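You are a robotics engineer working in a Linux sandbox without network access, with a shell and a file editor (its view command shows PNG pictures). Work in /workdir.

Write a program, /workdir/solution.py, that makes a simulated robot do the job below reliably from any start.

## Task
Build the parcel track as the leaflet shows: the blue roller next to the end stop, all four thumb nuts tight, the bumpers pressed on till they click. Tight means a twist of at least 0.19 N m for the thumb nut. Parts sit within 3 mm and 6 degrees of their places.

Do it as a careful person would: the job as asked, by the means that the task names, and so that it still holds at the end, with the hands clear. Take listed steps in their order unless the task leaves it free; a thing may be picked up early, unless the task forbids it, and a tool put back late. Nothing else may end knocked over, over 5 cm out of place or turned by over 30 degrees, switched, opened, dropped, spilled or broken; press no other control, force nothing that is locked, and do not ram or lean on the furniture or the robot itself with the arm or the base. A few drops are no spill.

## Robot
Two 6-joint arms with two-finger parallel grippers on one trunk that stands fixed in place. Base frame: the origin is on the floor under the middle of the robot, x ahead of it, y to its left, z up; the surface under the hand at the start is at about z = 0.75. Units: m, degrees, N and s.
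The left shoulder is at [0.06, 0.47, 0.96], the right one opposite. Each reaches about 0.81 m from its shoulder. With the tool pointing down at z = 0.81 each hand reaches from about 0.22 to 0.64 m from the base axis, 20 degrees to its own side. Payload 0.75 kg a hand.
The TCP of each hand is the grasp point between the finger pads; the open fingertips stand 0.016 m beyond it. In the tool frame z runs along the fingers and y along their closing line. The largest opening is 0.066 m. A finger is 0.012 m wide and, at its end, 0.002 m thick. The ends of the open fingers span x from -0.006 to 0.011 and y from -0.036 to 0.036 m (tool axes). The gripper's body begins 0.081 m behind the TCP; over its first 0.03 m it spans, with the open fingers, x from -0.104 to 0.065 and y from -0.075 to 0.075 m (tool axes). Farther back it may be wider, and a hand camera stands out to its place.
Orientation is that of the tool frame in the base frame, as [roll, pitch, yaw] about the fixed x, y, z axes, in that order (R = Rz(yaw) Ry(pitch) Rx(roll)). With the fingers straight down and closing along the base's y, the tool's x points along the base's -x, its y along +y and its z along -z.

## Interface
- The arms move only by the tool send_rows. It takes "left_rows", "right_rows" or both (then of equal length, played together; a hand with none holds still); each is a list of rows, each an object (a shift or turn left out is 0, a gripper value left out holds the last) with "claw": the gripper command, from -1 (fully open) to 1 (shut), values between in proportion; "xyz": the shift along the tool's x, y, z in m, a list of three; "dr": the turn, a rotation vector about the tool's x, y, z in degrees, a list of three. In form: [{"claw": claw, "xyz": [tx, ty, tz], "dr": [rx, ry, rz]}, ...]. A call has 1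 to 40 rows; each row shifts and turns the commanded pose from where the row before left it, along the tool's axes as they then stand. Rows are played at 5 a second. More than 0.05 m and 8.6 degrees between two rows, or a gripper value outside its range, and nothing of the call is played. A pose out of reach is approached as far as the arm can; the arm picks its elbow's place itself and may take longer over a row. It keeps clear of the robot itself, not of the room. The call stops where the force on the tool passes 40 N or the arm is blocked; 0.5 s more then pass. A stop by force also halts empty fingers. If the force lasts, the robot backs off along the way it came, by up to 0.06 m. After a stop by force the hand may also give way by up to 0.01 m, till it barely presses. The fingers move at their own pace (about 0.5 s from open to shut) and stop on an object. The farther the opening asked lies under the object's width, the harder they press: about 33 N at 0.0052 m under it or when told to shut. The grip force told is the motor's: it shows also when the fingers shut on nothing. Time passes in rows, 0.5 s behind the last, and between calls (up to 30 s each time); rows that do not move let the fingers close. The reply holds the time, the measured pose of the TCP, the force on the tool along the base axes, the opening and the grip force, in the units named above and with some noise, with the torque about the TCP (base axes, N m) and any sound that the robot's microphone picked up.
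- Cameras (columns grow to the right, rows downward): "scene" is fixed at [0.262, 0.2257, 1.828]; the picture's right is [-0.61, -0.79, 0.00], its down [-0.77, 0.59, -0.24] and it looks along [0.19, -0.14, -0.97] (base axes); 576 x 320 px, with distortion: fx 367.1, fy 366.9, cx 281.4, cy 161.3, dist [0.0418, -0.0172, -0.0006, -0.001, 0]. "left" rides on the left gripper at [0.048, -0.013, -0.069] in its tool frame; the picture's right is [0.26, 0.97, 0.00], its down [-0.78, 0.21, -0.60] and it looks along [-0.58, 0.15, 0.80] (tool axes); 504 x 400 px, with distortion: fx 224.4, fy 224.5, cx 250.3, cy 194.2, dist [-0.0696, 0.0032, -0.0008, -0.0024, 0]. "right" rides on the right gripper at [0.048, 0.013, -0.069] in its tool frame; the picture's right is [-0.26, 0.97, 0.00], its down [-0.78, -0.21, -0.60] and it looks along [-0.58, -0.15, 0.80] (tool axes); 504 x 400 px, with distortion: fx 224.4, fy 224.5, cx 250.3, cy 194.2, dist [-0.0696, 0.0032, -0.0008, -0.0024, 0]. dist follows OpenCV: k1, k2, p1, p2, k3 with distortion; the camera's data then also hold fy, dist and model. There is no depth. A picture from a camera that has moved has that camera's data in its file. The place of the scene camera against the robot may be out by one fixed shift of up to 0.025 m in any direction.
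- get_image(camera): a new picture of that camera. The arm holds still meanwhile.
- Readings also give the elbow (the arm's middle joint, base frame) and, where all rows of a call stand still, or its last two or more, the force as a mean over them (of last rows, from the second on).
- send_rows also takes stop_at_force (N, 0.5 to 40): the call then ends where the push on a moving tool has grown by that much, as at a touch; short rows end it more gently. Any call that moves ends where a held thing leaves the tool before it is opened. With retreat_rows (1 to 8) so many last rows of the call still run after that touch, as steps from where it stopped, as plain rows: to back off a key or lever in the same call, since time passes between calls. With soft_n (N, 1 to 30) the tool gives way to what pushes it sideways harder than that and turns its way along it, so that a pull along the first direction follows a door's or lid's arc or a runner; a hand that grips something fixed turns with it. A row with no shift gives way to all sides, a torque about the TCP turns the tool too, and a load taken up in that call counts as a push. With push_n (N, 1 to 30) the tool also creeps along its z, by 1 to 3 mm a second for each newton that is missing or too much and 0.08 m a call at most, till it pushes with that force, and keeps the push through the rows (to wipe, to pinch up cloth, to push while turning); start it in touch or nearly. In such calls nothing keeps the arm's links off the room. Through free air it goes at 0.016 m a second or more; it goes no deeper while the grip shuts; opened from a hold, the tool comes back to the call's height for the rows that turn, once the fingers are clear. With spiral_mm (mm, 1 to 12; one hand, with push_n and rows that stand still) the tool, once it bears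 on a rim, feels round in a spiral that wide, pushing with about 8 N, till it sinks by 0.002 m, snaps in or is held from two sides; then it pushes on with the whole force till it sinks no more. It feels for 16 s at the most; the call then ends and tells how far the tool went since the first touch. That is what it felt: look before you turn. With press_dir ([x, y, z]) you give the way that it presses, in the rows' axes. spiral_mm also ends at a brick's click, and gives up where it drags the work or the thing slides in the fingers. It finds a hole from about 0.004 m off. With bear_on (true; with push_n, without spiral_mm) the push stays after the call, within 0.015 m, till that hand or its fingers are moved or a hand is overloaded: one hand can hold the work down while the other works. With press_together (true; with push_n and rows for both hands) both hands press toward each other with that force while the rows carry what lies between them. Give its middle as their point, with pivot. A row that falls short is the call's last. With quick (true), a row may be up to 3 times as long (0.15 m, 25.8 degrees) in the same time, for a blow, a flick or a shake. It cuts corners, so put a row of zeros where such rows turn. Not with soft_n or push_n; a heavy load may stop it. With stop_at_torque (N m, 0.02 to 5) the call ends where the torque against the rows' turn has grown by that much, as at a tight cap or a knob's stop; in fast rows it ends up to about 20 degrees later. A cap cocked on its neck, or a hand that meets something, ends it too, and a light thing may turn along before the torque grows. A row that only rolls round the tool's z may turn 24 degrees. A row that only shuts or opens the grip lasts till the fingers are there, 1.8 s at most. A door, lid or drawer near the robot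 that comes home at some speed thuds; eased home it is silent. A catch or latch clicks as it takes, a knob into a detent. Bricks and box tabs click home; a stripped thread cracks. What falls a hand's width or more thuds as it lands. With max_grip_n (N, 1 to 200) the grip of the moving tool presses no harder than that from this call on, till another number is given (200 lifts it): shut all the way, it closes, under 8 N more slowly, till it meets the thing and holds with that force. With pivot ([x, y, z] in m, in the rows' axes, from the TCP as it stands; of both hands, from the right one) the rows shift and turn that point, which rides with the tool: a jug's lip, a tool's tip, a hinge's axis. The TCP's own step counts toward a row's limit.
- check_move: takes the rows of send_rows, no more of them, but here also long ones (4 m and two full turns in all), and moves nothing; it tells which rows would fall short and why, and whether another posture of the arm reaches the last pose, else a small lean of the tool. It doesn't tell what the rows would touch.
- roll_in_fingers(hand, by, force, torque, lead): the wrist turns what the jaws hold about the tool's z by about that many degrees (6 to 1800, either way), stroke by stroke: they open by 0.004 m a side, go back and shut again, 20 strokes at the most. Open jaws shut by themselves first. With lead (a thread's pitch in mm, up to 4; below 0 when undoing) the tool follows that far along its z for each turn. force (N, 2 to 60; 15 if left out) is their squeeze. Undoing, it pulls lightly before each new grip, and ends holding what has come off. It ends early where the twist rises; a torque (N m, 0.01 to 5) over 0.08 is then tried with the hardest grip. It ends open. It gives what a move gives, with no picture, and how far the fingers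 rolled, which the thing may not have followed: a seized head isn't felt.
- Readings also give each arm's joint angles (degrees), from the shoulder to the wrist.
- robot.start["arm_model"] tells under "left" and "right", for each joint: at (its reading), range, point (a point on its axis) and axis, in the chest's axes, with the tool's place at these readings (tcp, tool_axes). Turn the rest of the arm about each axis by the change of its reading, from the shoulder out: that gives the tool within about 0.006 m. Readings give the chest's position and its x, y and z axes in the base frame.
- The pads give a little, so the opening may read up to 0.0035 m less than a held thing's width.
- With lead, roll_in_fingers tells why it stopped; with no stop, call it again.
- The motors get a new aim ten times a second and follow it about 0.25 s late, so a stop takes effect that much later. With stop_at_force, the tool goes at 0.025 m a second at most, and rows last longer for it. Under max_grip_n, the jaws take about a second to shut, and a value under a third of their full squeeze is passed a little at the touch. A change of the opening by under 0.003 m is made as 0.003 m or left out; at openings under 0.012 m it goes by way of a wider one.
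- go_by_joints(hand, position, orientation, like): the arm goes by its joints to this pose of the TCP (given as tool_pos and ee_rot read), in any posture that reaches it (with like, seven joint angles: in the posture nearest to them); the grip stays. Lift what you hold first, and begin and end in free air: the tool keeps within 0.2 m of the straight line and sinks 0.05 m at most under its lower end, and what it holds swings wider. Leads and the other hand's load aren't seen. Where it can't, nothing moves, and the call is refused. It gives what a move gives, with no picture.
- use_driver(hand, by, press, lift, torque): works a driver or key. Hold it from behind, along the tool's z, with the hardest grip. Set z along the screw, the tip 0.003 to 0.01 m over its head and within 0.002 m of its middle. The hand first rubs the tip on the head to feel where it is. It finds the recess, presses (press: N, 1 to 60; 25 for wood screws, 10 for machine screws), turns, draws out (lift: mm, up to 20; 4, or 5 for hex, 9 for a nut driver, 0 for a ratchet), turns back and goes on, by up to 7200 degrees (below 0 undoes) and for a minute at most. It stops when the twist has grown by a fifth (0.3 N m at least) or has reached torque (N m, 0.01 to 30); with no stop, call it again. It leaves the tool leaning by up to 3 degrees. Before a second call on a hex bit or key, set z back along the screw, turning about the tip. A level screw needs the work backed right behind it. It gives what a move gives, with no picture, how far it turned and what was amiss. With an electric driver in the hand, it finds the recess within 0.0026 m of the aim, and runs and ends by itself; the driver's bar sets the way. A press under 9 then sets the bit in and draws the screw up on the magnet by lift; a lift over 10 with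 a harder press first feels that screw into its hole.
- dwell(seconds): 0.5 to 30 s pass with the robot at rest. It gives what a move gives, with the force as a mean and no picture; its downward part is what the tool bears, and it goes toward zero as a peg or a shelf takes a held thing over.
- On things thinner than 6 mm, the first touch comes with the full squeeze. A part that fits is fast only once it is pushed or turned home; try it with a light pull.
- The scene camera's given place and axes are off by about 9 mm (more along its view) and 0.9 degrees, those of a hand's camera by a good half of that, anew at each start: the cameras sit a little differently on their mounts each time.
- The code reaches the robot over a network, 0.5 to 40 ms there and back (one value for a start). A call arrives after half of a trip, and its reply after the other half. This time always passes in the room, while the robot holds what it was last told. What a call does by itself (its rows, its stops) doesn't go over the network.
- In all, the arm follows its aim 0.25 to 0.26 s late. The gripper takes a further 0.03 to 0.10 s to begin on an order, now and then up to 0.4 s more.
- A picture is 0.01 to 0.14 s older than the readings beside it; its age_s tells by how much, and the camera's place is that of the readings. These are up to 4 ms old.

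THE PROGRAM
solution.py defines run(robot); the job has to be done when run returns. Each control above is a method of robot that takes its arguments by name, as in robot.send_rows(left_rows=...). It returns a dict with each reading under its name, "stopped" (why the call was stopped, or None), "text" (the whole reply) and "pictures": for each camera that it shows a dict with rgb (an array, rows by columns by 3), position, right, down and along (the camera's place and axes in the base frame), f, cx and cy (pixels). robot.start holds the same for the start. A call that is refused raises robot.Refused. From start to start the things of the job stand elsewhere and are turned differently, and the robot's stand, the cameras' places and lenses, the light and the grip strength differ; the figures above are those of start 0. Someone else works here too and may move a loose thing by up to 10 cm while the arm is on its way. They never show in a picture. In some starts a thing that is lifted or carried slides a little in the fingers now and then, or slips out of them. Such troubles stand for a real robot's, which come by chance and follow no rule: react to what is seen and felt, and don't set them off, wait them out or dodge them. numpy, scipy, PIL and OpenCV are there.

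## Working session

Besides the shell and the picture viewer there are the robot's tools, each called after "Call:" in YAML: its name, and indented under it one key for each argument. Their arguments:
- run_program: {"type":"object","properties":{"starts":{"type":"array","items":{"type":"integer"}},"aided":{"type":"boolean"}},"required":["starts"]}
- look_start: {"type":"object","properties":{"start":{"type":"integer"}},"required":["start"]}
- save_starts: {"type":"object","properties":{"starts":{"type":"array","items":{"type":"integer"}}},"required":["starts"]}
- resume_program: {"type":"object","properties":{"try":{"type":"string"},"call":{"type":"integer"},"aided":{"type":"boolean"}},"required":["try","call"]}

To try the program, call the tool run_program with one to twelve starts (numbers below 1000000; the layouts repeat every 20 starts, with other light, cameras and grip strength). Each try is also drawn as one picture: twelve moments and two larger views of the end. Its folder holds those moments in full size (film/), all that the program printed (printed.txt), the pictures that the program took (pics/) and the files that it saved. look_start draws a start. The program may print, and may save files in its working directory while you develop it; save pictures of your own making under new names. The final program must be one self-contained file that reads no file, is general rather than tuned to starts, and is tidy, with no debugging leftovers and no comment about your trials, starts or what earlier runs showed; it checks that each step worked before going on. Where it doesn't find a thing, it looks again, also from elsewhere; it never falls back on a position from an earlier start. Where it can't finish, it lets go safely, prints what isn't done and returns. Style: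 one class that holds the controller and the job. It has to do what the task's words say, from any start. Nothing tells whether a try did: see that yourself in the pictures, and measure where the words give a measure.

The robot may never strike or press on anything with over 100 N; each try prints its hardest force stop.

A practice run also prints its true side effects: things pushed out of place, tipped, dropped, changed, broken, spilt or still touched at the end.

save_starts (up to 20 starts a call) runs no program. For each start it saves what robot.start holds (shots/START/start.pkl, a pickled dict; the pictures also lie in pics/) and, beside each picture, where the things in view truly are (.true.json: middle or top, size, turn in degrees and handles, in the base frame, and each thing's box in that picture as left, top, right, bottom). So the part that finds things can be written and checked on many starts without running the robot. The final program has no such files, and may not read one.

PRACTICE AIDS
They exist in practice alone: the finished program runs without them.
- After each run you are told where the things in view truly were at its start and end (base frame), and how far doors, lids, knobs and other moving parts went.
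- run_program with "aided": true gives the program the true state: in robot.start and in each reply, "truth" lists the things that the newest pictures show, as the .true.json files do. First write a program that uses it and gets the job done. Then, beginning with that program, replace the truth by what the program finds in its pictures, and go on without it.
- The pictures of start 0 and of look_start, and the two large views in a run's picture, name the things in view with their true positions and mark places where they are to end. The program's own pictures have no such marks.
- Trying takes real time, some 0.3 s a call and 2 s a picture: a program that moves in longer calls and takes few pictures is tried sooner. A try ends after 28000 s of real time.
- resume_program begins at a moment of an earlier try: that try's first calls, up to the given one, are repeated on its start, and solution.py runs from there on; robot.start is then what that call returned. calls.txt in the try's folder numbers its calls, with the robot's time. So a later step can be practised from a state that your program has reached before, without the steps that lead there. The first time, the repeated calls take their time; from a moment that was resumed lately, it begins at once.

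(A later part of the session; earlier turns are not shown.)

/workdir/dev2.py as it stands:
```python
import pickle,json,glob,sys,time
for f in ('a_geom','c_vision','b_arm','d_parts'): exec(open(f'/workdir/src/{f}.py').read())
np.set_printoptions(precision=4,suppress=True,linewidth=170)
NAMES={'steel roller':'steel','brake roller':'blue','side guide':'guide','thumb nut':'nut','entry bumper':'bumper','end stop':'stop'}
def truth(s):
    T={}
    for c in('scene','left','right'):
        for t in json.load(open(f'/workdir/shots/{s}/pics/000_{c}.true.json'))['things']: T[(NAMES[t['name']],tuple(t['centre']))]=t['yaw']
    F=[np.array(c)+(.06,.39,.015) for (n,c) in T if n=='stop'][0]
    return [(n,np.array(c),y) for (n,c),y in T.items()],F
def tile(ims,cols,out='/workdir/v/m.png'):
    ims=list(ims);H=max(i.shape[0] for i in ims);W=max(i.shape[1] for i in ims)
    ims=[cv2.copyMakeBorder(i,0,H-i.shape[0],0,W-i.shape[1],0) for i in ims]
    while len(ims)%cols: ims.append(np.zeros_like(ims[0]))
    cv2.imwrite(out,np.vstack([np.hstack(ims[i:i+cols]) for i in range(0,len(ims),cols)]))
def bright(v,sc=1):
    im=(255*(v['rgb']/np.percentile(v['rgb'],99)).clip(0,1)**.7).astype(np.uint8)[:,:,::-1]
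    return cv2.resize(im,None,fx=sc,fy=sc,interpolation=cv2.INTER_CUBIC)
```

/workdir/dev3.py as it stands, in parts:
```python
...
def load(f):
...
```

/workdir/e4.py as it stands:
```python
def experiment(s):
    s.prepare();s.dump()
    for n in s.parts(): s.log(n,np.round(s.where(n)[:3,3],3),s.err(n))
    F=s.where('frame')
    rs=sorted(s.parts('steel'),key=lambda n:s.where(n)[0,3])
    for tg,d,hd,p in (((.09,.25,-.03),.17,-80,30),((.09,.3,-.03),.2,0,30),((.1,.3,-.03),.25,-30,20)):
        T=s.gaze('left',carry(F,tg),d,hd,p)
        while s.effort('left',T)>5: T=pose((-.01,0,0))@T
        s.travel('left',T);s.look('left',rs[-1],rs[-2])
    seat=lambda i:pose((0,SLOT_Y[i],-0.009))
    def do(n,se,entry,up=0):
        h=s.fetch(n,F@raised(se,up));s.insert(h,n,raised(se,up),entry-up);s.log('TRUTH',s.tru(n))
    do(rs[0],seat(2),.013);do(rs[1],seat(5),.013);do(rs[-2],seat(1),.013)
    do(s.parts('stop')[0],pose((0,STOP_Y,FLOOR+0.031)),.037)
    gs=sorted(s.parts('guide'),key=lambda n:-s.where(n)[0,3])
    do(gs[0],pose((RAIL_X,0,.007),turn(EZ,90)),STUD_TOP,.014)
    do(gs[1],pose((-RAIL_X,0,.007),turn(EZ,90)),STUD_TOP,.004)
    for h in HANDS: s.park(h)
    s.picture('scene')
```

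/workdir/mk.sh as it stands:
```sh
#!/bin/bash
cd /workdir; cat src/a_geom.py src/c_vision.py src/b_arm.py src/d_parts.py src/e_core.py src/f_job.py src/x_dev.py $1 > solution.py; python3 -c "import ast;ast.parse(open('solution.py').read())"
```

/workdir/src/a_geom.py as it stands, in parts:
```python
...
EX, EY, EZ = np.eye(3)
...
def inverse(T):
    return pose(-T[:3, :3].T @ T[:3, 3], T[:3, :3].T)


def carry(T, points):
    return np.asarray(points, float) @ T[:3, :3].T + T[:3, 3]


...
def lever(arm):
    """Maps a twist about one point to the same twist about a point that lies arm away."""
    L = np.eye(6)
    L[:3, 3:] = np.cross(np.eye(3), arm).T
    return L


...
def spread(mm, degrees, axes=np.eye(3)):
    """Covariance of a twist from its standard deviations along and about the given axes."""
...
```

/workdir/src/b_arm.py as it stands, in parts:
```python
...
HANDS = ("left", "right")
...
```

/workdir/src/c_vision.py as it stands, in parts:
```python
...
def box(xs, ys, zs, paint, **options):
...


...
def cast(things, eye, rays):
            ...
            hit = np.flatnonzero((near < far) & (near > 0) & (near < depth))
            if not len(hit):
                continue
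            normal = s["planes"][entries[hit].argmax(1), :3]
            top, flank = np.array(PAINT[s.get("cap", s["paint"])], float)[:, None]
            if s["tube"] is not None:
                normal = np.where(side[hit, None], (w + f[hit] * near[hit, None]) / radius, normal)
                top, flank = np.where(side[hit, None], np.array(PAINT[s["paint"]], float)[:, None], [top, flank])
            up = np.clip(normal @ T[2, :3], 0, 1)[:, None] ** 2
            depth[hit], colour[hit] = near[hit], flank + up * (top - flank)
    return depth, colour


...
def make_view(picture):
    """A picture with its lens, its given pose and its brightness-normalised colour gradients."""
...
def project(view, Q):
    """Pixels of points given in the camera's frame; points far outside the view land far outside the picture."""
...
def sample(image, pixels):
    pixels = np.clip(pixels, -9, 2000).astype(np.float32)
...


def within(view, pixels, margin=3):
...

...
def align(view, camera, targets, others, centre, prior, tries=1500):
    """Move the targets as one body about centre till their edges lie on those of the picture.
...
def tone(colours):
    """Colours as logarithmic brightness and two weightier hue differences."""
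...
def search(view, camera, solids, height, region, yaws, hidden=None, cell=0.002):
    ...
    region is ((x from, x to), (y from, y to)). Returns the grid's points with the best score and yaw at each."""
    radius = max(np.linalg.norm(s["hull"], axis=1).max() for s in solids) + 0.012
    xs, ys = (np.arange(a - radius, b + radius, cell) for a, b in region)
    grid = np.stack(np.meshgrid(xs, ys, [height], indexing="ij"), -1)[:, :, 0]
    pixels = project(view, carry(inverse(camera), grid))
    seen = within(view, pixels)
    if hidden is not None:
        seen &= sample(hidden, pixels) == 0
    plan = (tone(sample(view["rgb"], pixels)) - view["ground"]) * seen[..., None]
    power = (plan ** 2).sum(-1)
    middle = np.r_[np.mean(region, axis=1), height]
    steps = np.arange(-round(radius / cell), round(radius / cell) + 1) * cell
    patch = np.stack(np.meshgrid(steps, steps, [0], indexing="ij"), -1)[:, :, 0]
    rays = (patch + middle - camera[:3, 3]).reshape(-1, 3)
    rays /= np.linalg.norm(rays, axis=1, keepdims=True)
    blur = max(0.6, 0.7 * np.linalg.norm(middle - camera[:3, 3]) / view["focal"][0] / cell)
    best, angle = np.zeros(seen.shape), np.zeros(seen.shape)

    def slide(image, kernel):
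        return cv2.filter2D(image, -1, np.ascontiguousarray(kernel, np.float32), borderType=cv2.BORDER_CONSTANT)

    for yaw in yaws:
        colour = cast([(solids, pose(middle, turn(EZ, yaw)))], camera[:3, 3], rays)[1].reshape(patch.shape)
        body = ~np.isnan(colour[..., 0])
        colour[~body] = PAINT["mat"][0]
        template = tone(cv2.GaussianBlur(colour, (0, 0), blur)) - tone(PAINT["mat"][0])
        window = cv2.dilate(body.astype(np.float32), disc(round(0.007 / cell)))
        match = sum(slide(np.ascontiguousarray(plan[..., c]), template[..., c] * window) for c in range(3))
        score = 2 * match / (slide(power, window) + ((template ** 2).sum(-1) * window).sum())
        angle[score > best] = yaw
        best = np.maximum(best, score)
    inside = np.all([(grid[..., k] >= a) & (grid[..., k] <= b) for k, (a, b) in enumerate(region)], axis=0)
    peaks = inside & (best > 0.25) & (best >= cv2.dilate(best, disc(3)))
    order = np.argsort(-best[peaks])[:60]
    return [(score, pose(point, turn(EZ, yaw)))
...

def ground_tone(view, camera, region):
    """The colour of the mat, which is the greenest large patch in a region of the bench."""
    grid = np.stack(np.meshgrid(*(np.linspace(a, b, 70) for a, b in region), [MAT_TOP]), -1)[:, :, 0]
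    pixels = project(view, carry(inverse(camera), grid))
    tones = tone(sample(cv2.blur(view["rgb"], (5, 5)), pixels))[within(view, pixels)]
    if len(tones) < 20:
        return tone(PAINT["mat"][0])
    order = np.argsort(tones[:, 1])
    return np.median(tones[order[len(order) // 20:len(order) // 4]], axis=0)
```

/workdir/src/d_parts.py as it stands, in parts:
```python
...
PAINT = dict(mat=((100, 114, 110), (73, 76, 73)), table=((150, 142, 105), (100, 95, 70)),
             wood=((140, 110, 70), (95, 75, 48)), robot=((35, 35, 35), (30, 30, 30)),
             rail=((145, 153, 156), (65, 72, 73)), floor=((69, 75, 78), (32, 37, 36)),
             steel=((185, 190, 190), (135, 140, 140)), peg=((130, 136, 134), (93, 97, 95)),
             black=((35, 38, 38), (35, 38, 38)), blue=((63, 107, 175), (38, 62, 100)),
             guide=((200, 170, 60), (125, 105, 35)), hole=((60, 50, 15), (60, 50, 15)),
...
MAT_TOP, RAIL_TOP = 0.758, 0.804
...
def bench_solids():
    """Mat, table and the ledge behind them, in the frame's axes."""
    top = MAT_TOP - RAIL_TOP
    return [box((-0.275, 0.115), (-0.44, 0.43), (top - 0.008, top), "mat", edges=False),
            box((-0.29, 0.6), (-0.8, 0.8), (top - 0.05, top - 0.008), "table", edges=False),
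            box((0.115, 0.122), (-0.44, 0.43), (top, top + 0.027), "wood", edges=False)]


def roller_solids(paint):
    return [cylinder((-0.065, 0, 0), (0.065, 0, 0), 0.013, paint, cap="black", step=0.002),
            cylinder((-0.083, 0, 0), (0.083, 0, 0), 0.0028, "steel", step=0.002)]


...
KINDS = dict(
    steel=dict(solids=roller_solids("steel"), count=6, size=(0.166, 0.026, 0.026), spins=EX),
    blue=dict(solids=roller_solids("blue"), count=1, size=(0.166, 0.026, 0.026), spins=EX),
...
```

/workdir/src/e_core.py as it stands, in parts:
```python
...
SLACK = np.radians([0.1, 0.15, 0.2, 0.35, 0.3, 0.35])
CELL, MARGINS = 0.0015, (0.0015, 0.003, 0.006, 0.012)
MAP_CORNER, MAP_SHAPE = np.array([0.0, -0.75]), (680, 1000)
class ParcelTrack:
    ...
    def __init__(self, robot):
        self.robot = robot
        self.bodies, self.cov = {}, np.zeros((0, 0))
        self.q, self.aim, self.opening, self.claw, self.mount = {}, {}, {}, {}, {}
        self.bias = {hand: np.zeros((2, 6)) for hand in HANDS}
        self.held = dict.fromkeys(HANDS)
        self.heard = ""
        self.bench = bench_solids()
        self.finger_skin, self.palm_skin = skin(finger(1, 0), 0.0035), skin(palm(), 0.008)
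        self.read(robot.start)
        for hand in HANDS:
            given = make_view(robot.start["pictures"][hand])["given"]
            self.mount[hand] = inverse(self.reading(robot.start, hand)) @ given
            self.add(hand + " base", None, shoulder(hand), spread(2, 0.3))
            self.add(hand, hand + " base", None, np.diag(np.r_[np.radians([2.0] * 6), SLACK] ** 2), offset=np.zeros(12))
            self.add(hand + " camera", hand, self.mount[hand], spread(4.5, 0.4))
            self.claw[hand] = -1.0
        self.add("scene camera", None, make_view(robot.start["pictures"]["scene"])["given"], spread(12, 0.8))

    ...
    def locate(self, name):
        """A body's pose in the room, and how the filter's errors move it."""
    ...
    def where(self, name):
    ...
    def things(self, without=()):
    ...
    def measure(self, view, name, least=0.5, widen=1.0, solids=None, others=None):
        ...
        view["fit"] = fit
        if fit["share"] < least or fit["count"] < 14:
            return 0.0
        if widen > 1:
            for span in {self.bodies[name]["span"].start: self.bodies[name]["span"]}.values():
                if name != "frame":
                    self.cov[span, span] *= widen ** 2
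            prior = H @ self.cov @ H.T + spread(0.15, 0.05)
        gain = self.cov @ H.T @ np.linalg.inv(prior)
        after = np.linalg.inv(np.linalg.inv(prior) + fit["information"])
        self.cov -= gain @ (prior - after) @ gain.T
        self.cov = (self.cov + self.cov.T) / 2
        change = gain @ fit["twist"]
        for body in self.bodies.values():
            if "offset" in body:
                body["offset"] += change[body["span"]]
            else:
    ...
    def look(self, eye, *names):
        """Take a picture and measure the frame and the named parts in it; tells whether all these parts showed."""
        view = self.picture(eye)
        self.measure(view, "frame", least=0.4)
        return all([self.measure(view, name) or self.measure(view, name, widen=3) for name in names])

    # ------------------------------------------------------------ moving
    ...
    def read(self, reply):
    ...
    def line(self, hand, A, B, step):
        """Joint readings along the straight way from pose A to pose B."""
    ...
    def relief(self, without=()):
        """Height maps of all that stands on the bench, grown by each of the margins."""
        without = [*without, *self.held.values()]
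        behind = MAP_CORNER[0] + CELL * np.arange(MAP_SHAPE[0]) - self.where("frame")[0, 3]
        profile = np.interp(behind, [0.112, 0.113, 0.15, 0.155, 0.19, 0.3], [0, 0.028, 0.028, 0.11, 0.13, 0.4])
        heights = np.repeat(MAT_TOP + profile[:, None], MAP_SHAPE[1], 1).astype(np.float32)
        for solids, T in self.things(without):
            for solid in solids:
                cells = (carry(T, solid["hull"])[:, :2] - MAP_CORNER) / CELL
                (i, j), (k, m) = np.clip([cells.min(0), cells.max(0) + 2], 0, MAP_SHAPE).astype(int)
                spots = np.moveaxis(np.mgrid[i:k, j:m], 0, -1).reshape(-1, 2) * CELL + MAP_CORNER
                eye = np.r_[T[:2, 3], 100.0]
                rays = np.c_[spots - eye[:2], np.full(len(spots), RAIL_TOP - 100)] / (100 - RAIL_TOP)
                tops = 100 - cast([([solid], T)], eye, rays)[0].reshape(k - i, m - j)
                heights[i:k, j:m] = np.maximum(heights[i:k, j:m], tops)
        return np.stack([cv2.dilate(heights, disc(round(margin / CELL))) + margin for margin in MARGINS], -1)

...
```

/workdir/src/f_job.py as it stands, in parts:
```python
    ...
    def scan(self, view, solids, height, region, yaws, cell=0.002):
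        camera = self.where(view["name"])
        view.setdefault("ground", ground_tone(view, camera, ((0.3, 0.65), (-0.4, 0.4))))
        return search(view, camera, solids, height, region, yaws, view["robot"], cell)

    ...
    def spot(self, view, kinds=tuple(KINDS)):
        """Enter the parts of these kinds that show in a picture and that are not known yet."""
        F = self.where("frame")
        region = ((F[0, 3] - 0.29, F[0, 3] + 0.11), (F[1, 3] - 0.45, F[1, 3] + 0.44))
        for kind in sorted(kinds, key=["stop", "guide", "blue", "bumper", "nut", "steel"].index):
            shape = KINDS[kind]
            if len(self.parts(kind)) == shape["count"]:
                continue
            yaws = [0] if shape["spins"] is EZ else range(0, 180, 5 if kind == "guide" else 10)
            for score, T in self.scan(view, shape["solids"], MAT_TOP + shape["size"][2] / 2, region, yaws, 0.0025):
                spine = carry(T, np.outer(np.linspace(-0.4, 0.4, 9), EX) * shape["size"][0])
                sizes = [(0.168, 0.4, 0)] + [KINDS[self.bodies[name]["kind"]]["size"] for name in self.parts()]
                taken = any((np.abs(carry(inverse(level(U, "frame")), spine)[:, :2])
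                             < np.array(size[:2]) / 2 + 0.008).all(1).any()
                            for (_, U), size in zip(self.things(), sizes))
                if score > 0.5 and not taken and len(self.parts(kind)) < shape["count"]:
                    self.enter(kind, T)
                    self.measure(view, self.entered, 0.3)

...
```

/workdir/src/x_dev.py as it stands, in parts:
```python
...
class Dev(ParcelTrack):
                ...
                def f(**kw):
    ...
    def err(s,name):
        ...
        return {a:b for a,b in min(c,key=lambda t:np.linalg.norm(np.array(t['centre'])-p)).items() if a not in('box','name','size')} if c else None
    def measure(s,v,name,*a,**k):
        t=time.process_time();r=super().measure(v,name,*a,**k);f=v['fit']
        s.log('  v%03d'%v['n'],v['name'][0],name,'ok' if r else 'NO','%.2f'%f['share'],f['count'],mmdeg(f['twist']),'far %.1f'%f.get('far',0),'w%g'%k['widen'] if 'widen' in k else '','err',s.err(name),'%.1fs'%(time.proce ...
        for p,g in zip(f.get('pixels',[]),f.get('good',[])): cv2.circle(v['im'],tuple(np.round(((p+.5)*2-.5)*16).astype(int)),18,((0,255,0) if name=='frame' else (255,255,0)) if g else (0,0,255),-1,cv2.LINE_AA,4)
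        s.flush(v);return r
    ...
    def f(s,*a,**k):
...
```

```bash
cd /workdir && cat >> dev3.py <<'E'
def plot(x,ys,title='',W=380,H=230,vl=(),yr=None,cols=((0,0,255),(0,150,0),(255,0,0),(0,0,0),(200,0,200),(0,160,200))):
    im=np.full((H,W,3),255,np.uint8);ys=np.atleast_2d(ys);lo,hi=yr or (np.nanmin(ys),np.nanmax(ys));x=np.asarray(x)
    X=lambda a:(np.asarray(a)-x.min())/np.ptp(x)*(W-1);Y=lambda a:H-5-(a-lo)/(hi-lo+1e-12)*(H-25)
    for a in vl: cv2.line(im,(int(X(a)),0),(int(X(a)),H),(190,190,190))
    for y,c in zip(ys,cols): cv2.polylines(im,[np.round(np.c_[X(x),Y(y)]*16).astype(np.int32)],False,c,1,cv2.LINE_AA,4)
    cv2.putText(im,'%s  y %.3g..%.3g'%(title,lo,hi),(3,13),0,.42,(0,0,0));cv2.rectangle(im,(0,0),(W-1,H-1),(0,0,0));return im
E
cat > t20.py <<'E'
from dev3 import *
ims=[]
for st,fx,fy in((7,.46,-.04),(11,.61,-.04)):
  for n,idx in((16,(1,5)),(17,(5,)),(18,(5,)),(19,(5,4))):
    s,v=load(f'runs/006_start{st}/v{n:03d}.pkl');s.measure(v,'frame',.3);F=s.where('frame');C=s.where(v['name'])
    for i in idx:
        c=carry(F,(-.215+.051*i,.335,-.033));a=F[:3,1]
        ys=np.linspace(-.06,.0 if n!=17 else -.03,30);P=c+np.outer(ys,a)
        side=np.cross(a,P-C[:3,3]);side/=np.linalg.norm(side,axis=1,keepdims=True)
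        t=np.linspace(-.022,.022,177);Q=P[:,None]+t[None,:,None]*side[:,None]
        col=sample(v['rgb'],project(v,carry(inverse(C),Q))).mean(0)
        ims.append(plot(t,col.T,f'{st} {n} {i}',vl=(-.013,.013),yr=(0,255)))
tile(ims,3)
E
python3 t20.py
```

```text
(no output)
```

View /workdir/v/m.png

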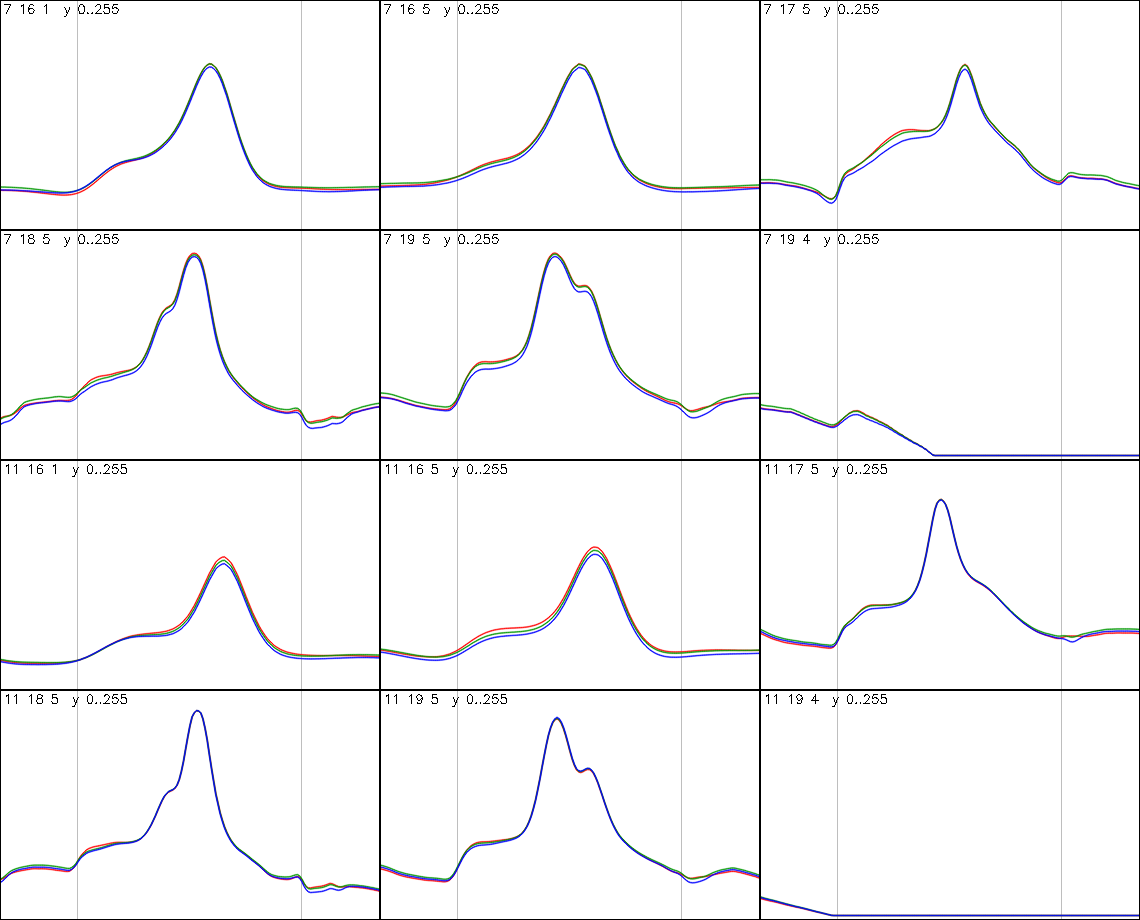

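```bash
cd /workdir && cat > t21.py <<'E'
from dev3 import *
ims=[]
for st,n in((7,17),(7,18),(11,17),(11,18)):
    s,v=load(f'runs/006_start{st}/v{n:03d}.pkl');s.measure(v,'frame',.3);F=s.where('frame');C=s.where(v['name'])
    im=bright(v,2)
    def ln(a,b,c):
        P=carry(inverse(C)@F,np.linspace(a,b,200));P=P[P[:,2]>.02];uv=project(v,P)
        cv2.polylines(im,[np.round(((uv+.5)*2-.5)*16).astype(np.int32)],False,c,1,cv2.LINE_AA,4)
    X0,X1,Z=[float(a) for a in sys.argv[1:4]]
    top=MAT_TOP-RAIL_TOP
    ln((X0,-.44,top),(X0,.43,top),(0,0,255));ln((X0,-.44,top+Z),(X0,.43,top+Z),(0,255,0));ln((X1,-.44,top+Z),(X1,.43,top+Z),(255,0,0));ln((X0,.43,top),(X0,.43,top+Z),(255,0,255))
    ln((-.275,.43,top),(X0,.43,top),(255,0,255))
    im=im[::-1,::-1];ims.append(im[280:800,100:800])
tile(ims,2)
E
python3 t21.py .115 .122 .027
```

```text
(no output)
```

View /workdir/v/m.png

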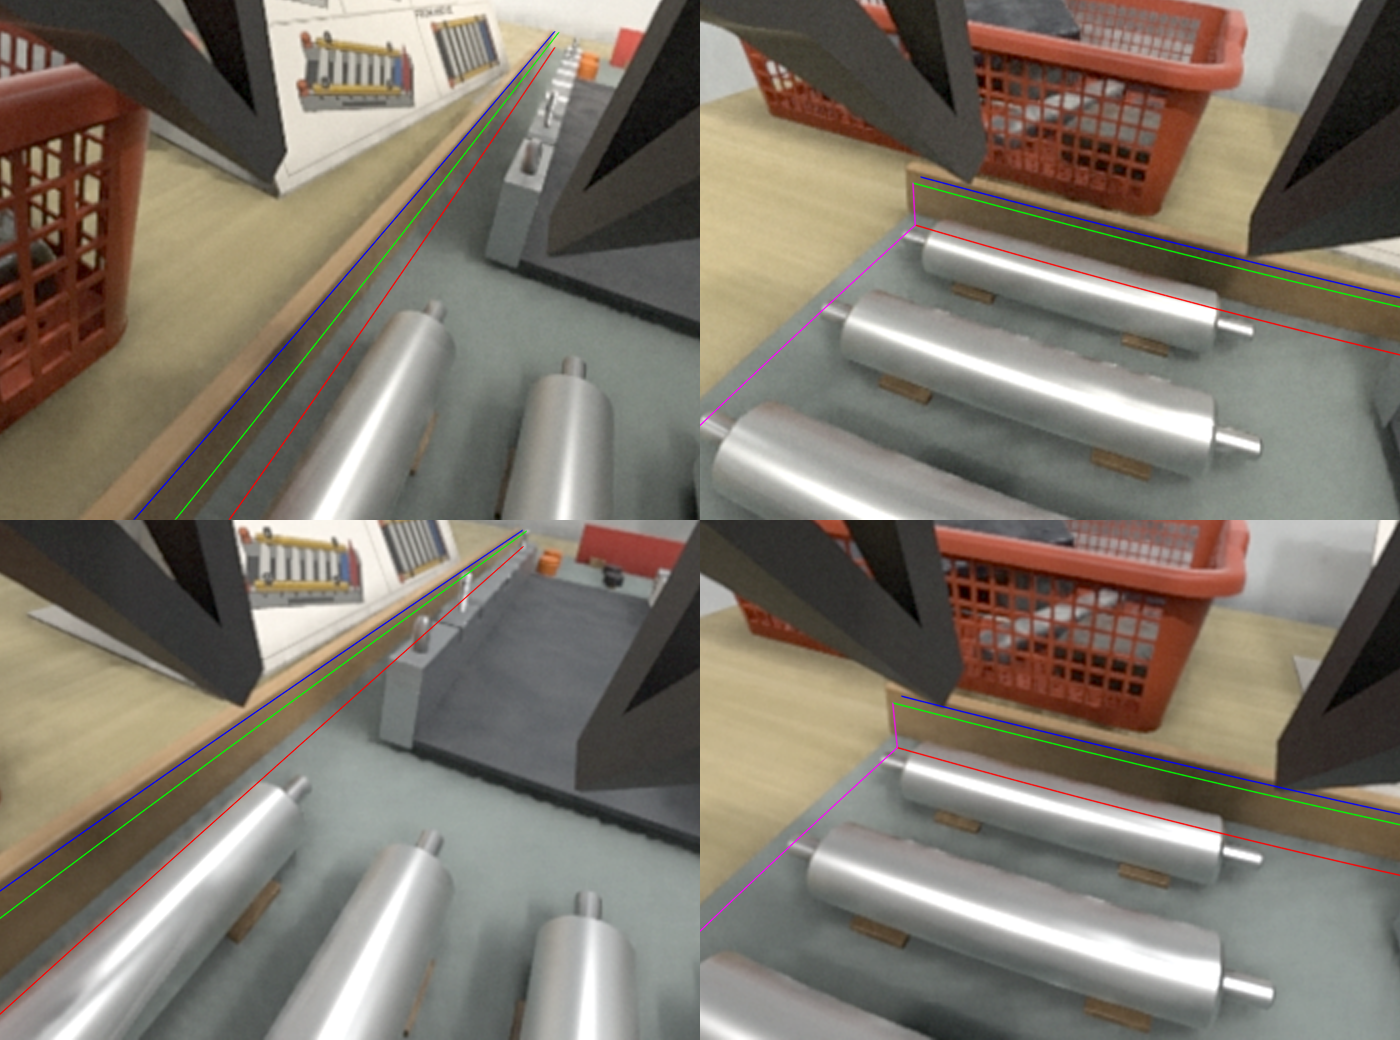

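```bash
cd /workdir && cat > t22.py <<'E'
from dev3 import *
top=MAT_TOP-RAIL_TOP
for st,n in((7,17),(7,18),(7,19),(11,17),(11,18),(11,19)):
    s,v=load(f'runs/006_start{st}/v{n:03d}.pkl');s.measure(v,'frame',.3);F=s.where('frame');C=s.where(v['name'])
    def prof(fn,ts):
        ys=np.linspace(.12,.3,40) if n==17 else np.linspace(.24,.4,40)
        P=np.array([[fn(t,y) for t in ts] for y in ys]);uv=project(v,carry(inverse(C)@F,P));ok=(within(v,uv)&(sample(v['robot'],uv)==0)).all(1)
        return sample(v['rgb'],uv[ok]).mean(0),ok.sum()
    ts=np.arange(.11,.14,.0005);c,k=prof(lambda t,y:(t,y,top),ts);h=tone(c)[:,1];g=np.gradient(h)
    x0=ts[g.argmax()]
    zs=np.arange(.012,.04,.0005);c,k2=prof(lambda t,y:(.126,y,top+t),zs);g=np.gradient(tone(c)[:,0])
    print(st,n,'foot x %.4f'%x0,k,'top z (x=.126) %.4f'%zs[g.argmax()],k2)
E
python3 t22.py
```

```text
7 17 foot x 0.1230 40 top z (x=.126) 0.0220 40
7 18 foot x 0.1275 40 top z (x=.126) 0.0265 31
7 19 foot x 0.1235 40 top z (x=.126) 0.0240 40
11 17 foot x 0.1235 40 top z (x=.126) 0.0260 32
11 18 foot x 0.1255 40 top z (x=.126) 0.0265 34
11 19 foot x 0.1235 40 top z (x=.126) 0.0240 40
```

```bash
cd /workdir && cat > t23.py <<'E'
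from dev3 import *
top=MAT_TOP-RAIL_TOP
ims=[]
for st,n in((7,16),(7,17),(7,19),(11,16),(11,17),(11,19)):
    s,v=load(f'runs/006_start{st}/v{n:03d}.pkl');s.measure(v,'frame',.3);F=s.where('frame');C=s.where(v['name'])
    sc=2 if n==16 else 1;im=bright(v,sc)
    def ln(a,b,c):
        P=carry(inverse(C)@F,np.linspace(a,b,200));P=P[P[:,2]>.02];uv=project(v,P)
        cv2.polylines(im,[np.round(((uv+.5)*sc-.5)*16).astype(np.int32)],False,c,1,cv2.LINE_AA,4)
    X0,Z,X1=[float(a) for a in sys.argv[1:4]]
    ln((X0,.27,top+Z),(X0,.65,top+Z),(0,255,0));ln((X1,-.2,top-.008),(X1,.2,top-.008),(255,0,0))
    if n==16: im=im[:400,100:700] if st==7 else im[:400,200:800]
    else: im=im[::-1,::-1]
    ims.append(im)
tile(ims,3)
E
python3 t23.py .19 .11 .19
```

```text
(no output)
```

View /workdir/v/m.png

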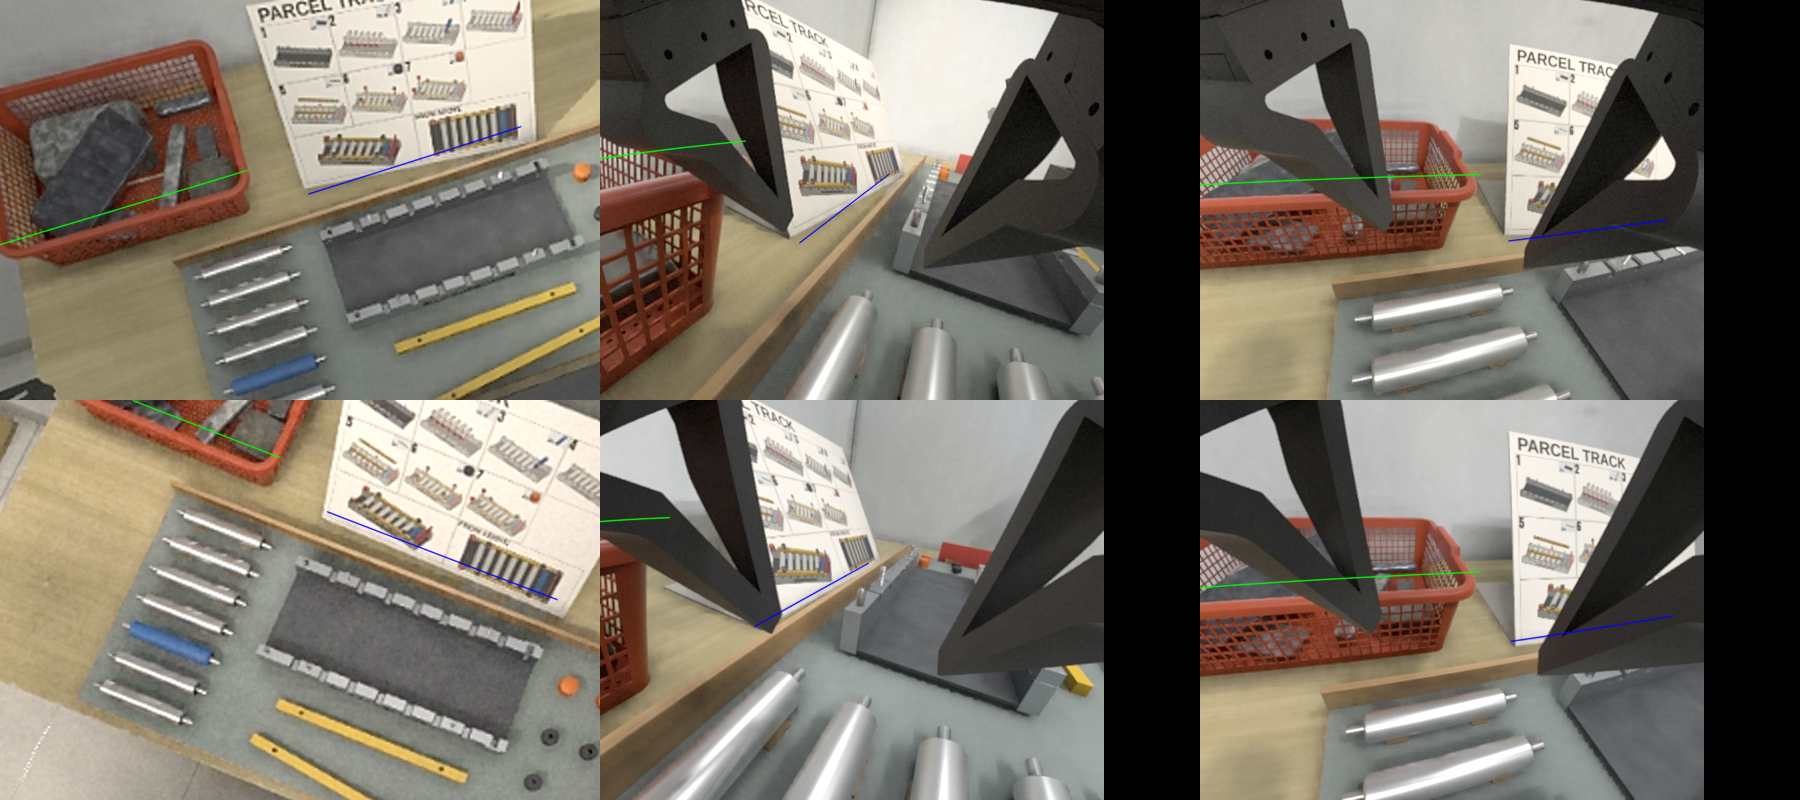

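```bash
cd /workdir && python3 - <<'E'
import re
def sub(f,a,b):
    s=open(f).read();assert a in s,(f,a);open(f,'w').write(s.replace(a,b))
sub('src/c_vision.py','''            up = np.clip(normal @ T[2, :3], 0, 1)[:, None] ** 2
            depth[hit], colour[hit] = near[hit], flank + up * (top - flank)
''','''            up = (normal @ T[2, :3])[:, None]
            depth[hit], colour[hit] = near[hit], flank + np.maximum(up, 0) ** 2 * (top - flank)
            if s["paint"] == "chrome":
                facing = (normal * f[hit]).sum(1) / np.sqrt(A[hit])
                colour[hit] += side[hit, None] * (230 * facing[:, None] ** 12 + 60 * np.minimum(up, 0))
''')
sub('src/c_vision.py','''    plan = (tone(sample(view["rgb"], pixels)) - view["ground"]) * seen[..., None]
''','''
    def contrast(colours):
        ground = cv2.medianBlur(np.clip(colours, 0, 255).astype(np.uint8), 2 * round(0.05 / cell) + 1)
        return tone(colours) - tone(ground)

    plan = contrast(sample(view["rgb"], pixels)) * seen[..., None]
''')
sub('src/c_vision.py','''        template = tone(cv2.GaussianBlur(colour, (0, 0), blur)) - tone(PAINT["mat"][0])
''','''        template = cv2.GaussianBlur(colour, (0, 0), blur)
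        template = contrast(template) if body.sum() * cell ** 2 > 0.02 else tone(template) - tone(PAINT["mat"][0])
''')
s=open('src/c_vision.py').read();i=s.index('def ground_tone');open('src/c_vision.py','w').write(s[:i])
sub('src/f_job.py','''        view.setdefault("ground", ground_tone(view, camera, ((0.3, 0.65), (-0.4, 0.4))))
''','')
sub('src/d_parts.py','steel=((185, 190, 190), (135, 140, 140)), peg','chrome=((190, 192, 192), (135, 138, 138)),\n             steel=((185, 190, 190), (135, 140, 140)), peg')
sub('src/d_parts.py','0.0028, "steel", step=0.002)]','0.0028, "chrome", step=0.002)]')
sub('src/d_parts.py','roller_solids("steel")','roller_solids("chrome")')
sub('src/d_parts.py','''box((-0.275, 0.115), (-0.44, 0.43)''','''box((-0.275, 0.124), (-0.44, 0.44)''')
sub('src/d_parts.py','''box((0.115, 0.122), (-0.44, 0.43), (top, top + 0.027)''','''box((0.124, 0.133), (-0.44, 0.44), (top, top + 0.026)''')
sub('src/e_core.py','[0.112, 0.113, 0.15, 0.155, 0.19, 0.3], [0, 0.028, 0.028, 0.11, 0.13, 0.4]','[0.121, 0.122, 0.151, 0.153, 0.175, 0.28], [0, 0.027, 0.027, 0.105, 0.105, 0.4]')
E
cat t14.py
```

```text
from dev2 import *
FS=frame_solids();BS=bench_solids()
for s in range(20):
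    t0=time.time()
    d=pickle.load(open(f'shots/{s}/start.pkl','rb'));v=make_view(d['pictures']['scene']);cam=v['given'];th,F=truth(s)
    v['ground']=ground_tone(v,cam,((.3,.65),(-.4,.4)))
    r=search(v,cam,FS,RAIL_TOP,((.36,.72),(-.22,.22)),range(-12,13,4),cell=.004)
    T=r[0][1];yaw=np.degrees(rotvec(T[:3,:3])[2])
    fit=align(v,cam,[(FS,T)],[(BS,T)],T[:3,3],spread((8,8,8),(1,1,2)))
    T2=motion(fit['twist'],T[:3,3])@T
    print(s,np.round(v['ground'],2),'%.2f %.2f'%(r[0][0],r[1][0] if len(r)>1 else 0),np.round((T[:3,3]-F)*1e3),round(yaw),'fit %.2f %d'%(fit['share'],fit['count']),np.round((T2[:3,3]-F)*1e3),'%.1fs'%(time.time()-t0),end=' ')
    cam=pose(F)@inverse(T2)@cam
    for k,K in KINDS.items():
        r=search(v,cam,K['solids'],MAT_TOP+K['size'][2]/2,((F[0]-.27,F[0]+.11),(F[1]-.43,F[1]+.42)),[0] if k in('nut','bumper') else range(0,180,10),cell=.0025)
        tr=[c for n,c,y in th if n==k];good=[(sc,min(np.linalg.norm(T[:3,3]-c) for c in tr)) for sc,T in r]
        g=[sc for sc,e in good if e<.02][:K['count']];b=[sc for (sc,e),(_,T) in zip(good,r) if e>.03+K['size'][0]/2 and (abs(T[0,3]-F[0])>.095 or abs(T[1,3]-F[1])>.21)]
        print('%s %d:%.2f/%.2f'%(k[:3],len(g),min(g+[1]),max(b+[0])),end=' ')
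    print('%.1fs'%(time.time()-t0),flush=True)
```

```bash
cd /workdir && sed -i "/ground_tone/d; s/np.round(v\['ground'\],2),//" t14.py && python3 - <<'E'
s=open('/workdir/t14.py').read()
s=s.replace("for s in range(20):","for s in [-7,-11]+list(range(0,20)):").replace("d=pickle.load(open(f'shots/{s}/start.pkl','rb'));v=make_view(d['pictures']['scene']);cam=v['given'];th,F=truth(s)","v=make_view(pickle.load(open(f'shots/{s}/start.pkl','rb'))['pictures']['scene'] if s>=0 else pickle.load(open(f'runs/006_start{-s}/v016.pkl','rb'))['raw']);cam=v['given'];th,F=truth(abs(s))")
open('/workdir/t14.py','w').write(s)
E
timeout 550 python3 t14.py
```

```text
-7 0.60 0.53 [ -6. -10.   0.] 0 fit 0.64 342 [ -1. -13.  -7.] 1.1s ste 6:0.77/0.31 blu 1:0.86/0.40 sto 1:0.80/0.44 gui 2:0.74/0.35 nut 4:0.89/0.55 bum 2:0.93/0.71 3.9s
-11 0.52 0.46 [4. 2. 0.] 0 fit 0.71 390 [ 10.   1. -14.] 1.0s ste 6:0.61/0.38 blu 1:0.86/0.41 sto 1:0.68/0.39 gui 2:0.80/0.35 nut 4:0.94/0.60 bum 2:0.91/0.72 3.6s
0 0.57 0.53 [  6. -18.   0.] 0 fit 0.68 462 [  6. -14.   8.] 0.8s ste 6:0.71/0.36 blu 1:0.90/0.29 sto 1:0.82/0.43 gui 2:0.56/0.27 nut 4:0.79/0.75 bum 2:0.91/0.66 3.2s
1 0.58 0.48 [-10.  16.   0.] 0 fit 0.59 356 [-8. 18.  4.] 1.0s ste 6:0.57/0.35 blu 1:0.83/0.61 sto 1:0.70/0.41 gui 2:0.28/0.42 nut 4:0.92/0.82 bum 2:0.93/0.65 3.8s
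2 0.56 0.49 [-16.  10.   0.] 0 fit 0.68 374 [ -8.   5. -18.] 1.0s ste 6:0.73/0.33 blu 1:0.84/0.42 sto 1:0.82/0.43 gui 2:0.72/0.28 nut 4:0.91/0.78 bum 2:0.93/0.67 3.8s
3 0.54 0.43 [-18.  16.   0.] 0 fit 0.62 347 [-11.  21. -10.] 1.0s ste 6:0.26/0.50 blu 1:0.84/0.61 sto 1:0.66/0.36 gui 2:0.34/0.36 nut 4:0.89/0.83 bum 2:0.94/0.64 3.9s
4 0.44 0.38 [20.  0.  0.] 0 fit 0.54 274 [ 25.   6. -14.] 1.0s ste 6:0.53/0.48 blu 1:0.84/0.60 sto 1:0.73/0.43 gui 2:0.31/0.44 nut 4:0.93/0.79 bum 2:0.94/0.70 3.3s
5 0.61 0.52 [ -4. -16.   0.] 0 fit 0.70 390 [  2. -14.  -8.] 0.8s ste 6:0.77/0.38 blu 1:0.85/0.41 sto 1:0.68/0.42 gui 2:0.91/0.26 nut 4:0.91/0.81 bum 2:0.92/0.72 3.6s
6 0.49 0.35 [12. -2.  0.] 0 fit 0.72 388 [10.  2.  4.] 1.2s ste 6:0.52/0.62 blu 1:0.84/0.52 sto 0:1.00/0.38 gui 2:0.95/0.31 nut 4:0.86/0.62 bum 1:0.95/0.73 4.0s
7 0.30 0.29 [ -2. -10.   0.] 0 fit 0.37 195 [ -2. -11.  -6.] 1.0s ste 5:0.27/0.32 blu 1:0.50/0.45 sto 1:0.78/0.33 gui 2:0.73/0.41 nut 4:0.89/0.82 bum 2:0.57/0.74 3.8s
8 0.55 0.48 [-16.  -6.   0.] 0 fit 0.63 382 [-11.  -5.  -4.] 1.1s ste 6:0.53/0.52 blu 1:0.86/0.38 sto 1:0.81/0.42 gui 1:0.27/0.25 nut 4:0.90/0.77 bum 2:0.94/0.73 4.0s
9 0.37 0.30 [  4. -28.   0.] 0 fit 0.38 189 [ 12. -33.  -9.] 1.0s ste 6:0.45/0.34 blu 1:0.45/0.54 sto 1:0.65/0.41 gui 2:0.37/0.35 nut 4:0.91/0.76 bum 2:0.94/0.65 3.2sTraceback (most recent call last):
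  File "/workdir/t14.py", line 7, in <module>
    T=r[0][1];yaw=np.degrees(rotvec(T[:3,:3])[2])
      ~^^^
IndexError: list index out of range
```

```bash
cd /workdir && cat > ed.py <<'E'
def sub(f,a,b):
    f='/workdir/'+f;s=open(f).read();assert s.count(a)==1,(f,a,s.count(a));open(f,'w').write(s.replace(a,b))
def repl(f,start,end,new):
    f='/workdir/'+f;s=open(f).read();assert s.count(start)==1,(start,s.count(start));i=s.index(start);j=s.index(end,i+1) if end else len(s);open(f,'w').write(s[:i]+new+s[j:])
E
python3 - <<'E'
from ed import *
repl('src/e_core.py','    def measure(','        gain = self.cov','''    def measure(self, view, name, least=0.4, doubt=None, solids=None, others=None):
        """Match a body's edges in a picture and let the filter learn from it; tells the share that matched.

        doubt is the covariance of a slip or shove, which is believed only where it explains more edges."""
        (camera, Gc), (T, Gt), body = self.locate(view["name"]), self.locate(name), self.bodies[name]
        H, span = Gt - lever(T[:3, 3] - camera[:3, 3]) @ Gc, body["span"]
        prior = H @ self.cov @ H.T + spread(0.15, 0.05)
        view.pop("blind", None)
        if others is None:
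            others = self.things([name]) + [(self.bench, self.where("frame"))] + view["grippers"]
            if body["parent"] not in HANDS:
                view["blind"] = view["robot"]
        targets, shifted = [(solids or body["solids"], T)], False
        fit = align(view, camera, targets, others, T[:3, 3], prior)
        if doubt is not None:
            wide = prior + H[:, span] @ doubt @ H[:, span].T
            rival = align(view, camera, targets, others, T[:3, 3], wide)
            shifted = rival["share"] > fit["share"] + 0.12 and rival["count"] > fit["count"] + 6
            fit, prior = (rival, wide) if shifted else (fit, prior)
        view["fit"] = dict(fit, shifted=shifted)
        if fit["share"] < least or fit["count"] < 14:
            return 0.0
        if shifted:
            self.cov[span, span] += doubt
''')
sub('src/e_core.py','''        self.measure(view, "frame", least=0.4)
        return all([self.measure(view, name) or self.measure(view, name, widen=3) for name in names])
''','''        self.measure(view, "frame")
        return all([self.measure(view, name, doubt=SLIP if name in self.held.values() else SHOVE) for name in names])
''')
sub('src/e_core.py','CELL, MARGINS','SLIP, SHOVE = spread((5, 0.5, 4), (1, 8, 1)), spread((6, 6, 0.2), (0.2, 0.2, 5))\nCELL, MARGINS')
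sub('src/e_core.py','np.radians([2.0] * 6)','np.radians([1.5, 1.5, 1.5, 3, 2, 3.5])')
sub('src/f_job.py','["stop", "guide", "blue", "bumper", "nut", "steel"]','["stop", "guide", "blue", "steel", "bumper", "nut"]')
sub('src/f_job.py','if score > 0.5 and','if score > (0.7 if shape["spins"] is EZ else 0.48) and')
sub('src/f_job.py','''                    self.measure(view, self.entered, 0.3)''','''                    if kind != "steel" or view["name"] != "scene camera":
                        self.measure(view, self.entered)''')
sub('src/x_dev.py',"'w%g'%k['widen'] if 'widen' in k else ''","'SHIFTED' if f['shifted'] else ''")
sub('src/x_dev.py',"'err',s.err(name),","s.err(name) if 'kind' in s.bodies[name] else '',")
s=open('e4.py').read();i=s.index('    for tg');j=s.index('    seat=');open('e4.py','w').write((s[:i]+s[j:]).replace('rs[-2]','rs[-1]'))
E
./mk.sh e4.py && for n in 7 11 13; do python3 fake.py $n 2>&1 | tail -2; grep -v drive /tmp/fk/log.txt | grep -E "  plan|Error" | sed -n 4,5p; done
```

```text
8.222745895385742 0.0 191.9999999999983 86
16 28   plan 1.0 grasp [-25.   0.   9.] tool z [ 0.34  0.   -0.94] q [ 48.  34.  93. -23.  41.  63.]
16 28   plan 3.6 grasp [-25.   0.   9.] tool z [ 0.34 -0.5  -0.8 ] q [-58.  63.  42.   3.  38. -66.]
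9.629632234573364 0.0 234.1999999999963 102
44 92   plan 6.4 grasp [-25.   0.  12.] tool z [ 0.26 -0.34 -0.9 ] q [ -8.  66.  36. -20.  61.  92.]
44 92   plan 5.4 grasp [-25.   0.  12.] tool z [ 0.26 -0.34 -0.9 ] q [ -8.  66.  36. -20.  61.  92.]
  File "<string>", line 1189, in hand_over
RuntimeError: the hands cannot meet to pass guide 1 on
17 30   plan 2.1 grasp [-26.   0.   9.] tool z [ 0.5   0.24 -0.83] q [ 42.  59.  48. -14.  41.  55.]
17 30   plan 5.7 grasp [-26.   0.  12.] tool z [ 0.5  -0.41 -0.76] q [-44.  67.  35.   6.  38. -55.]
```

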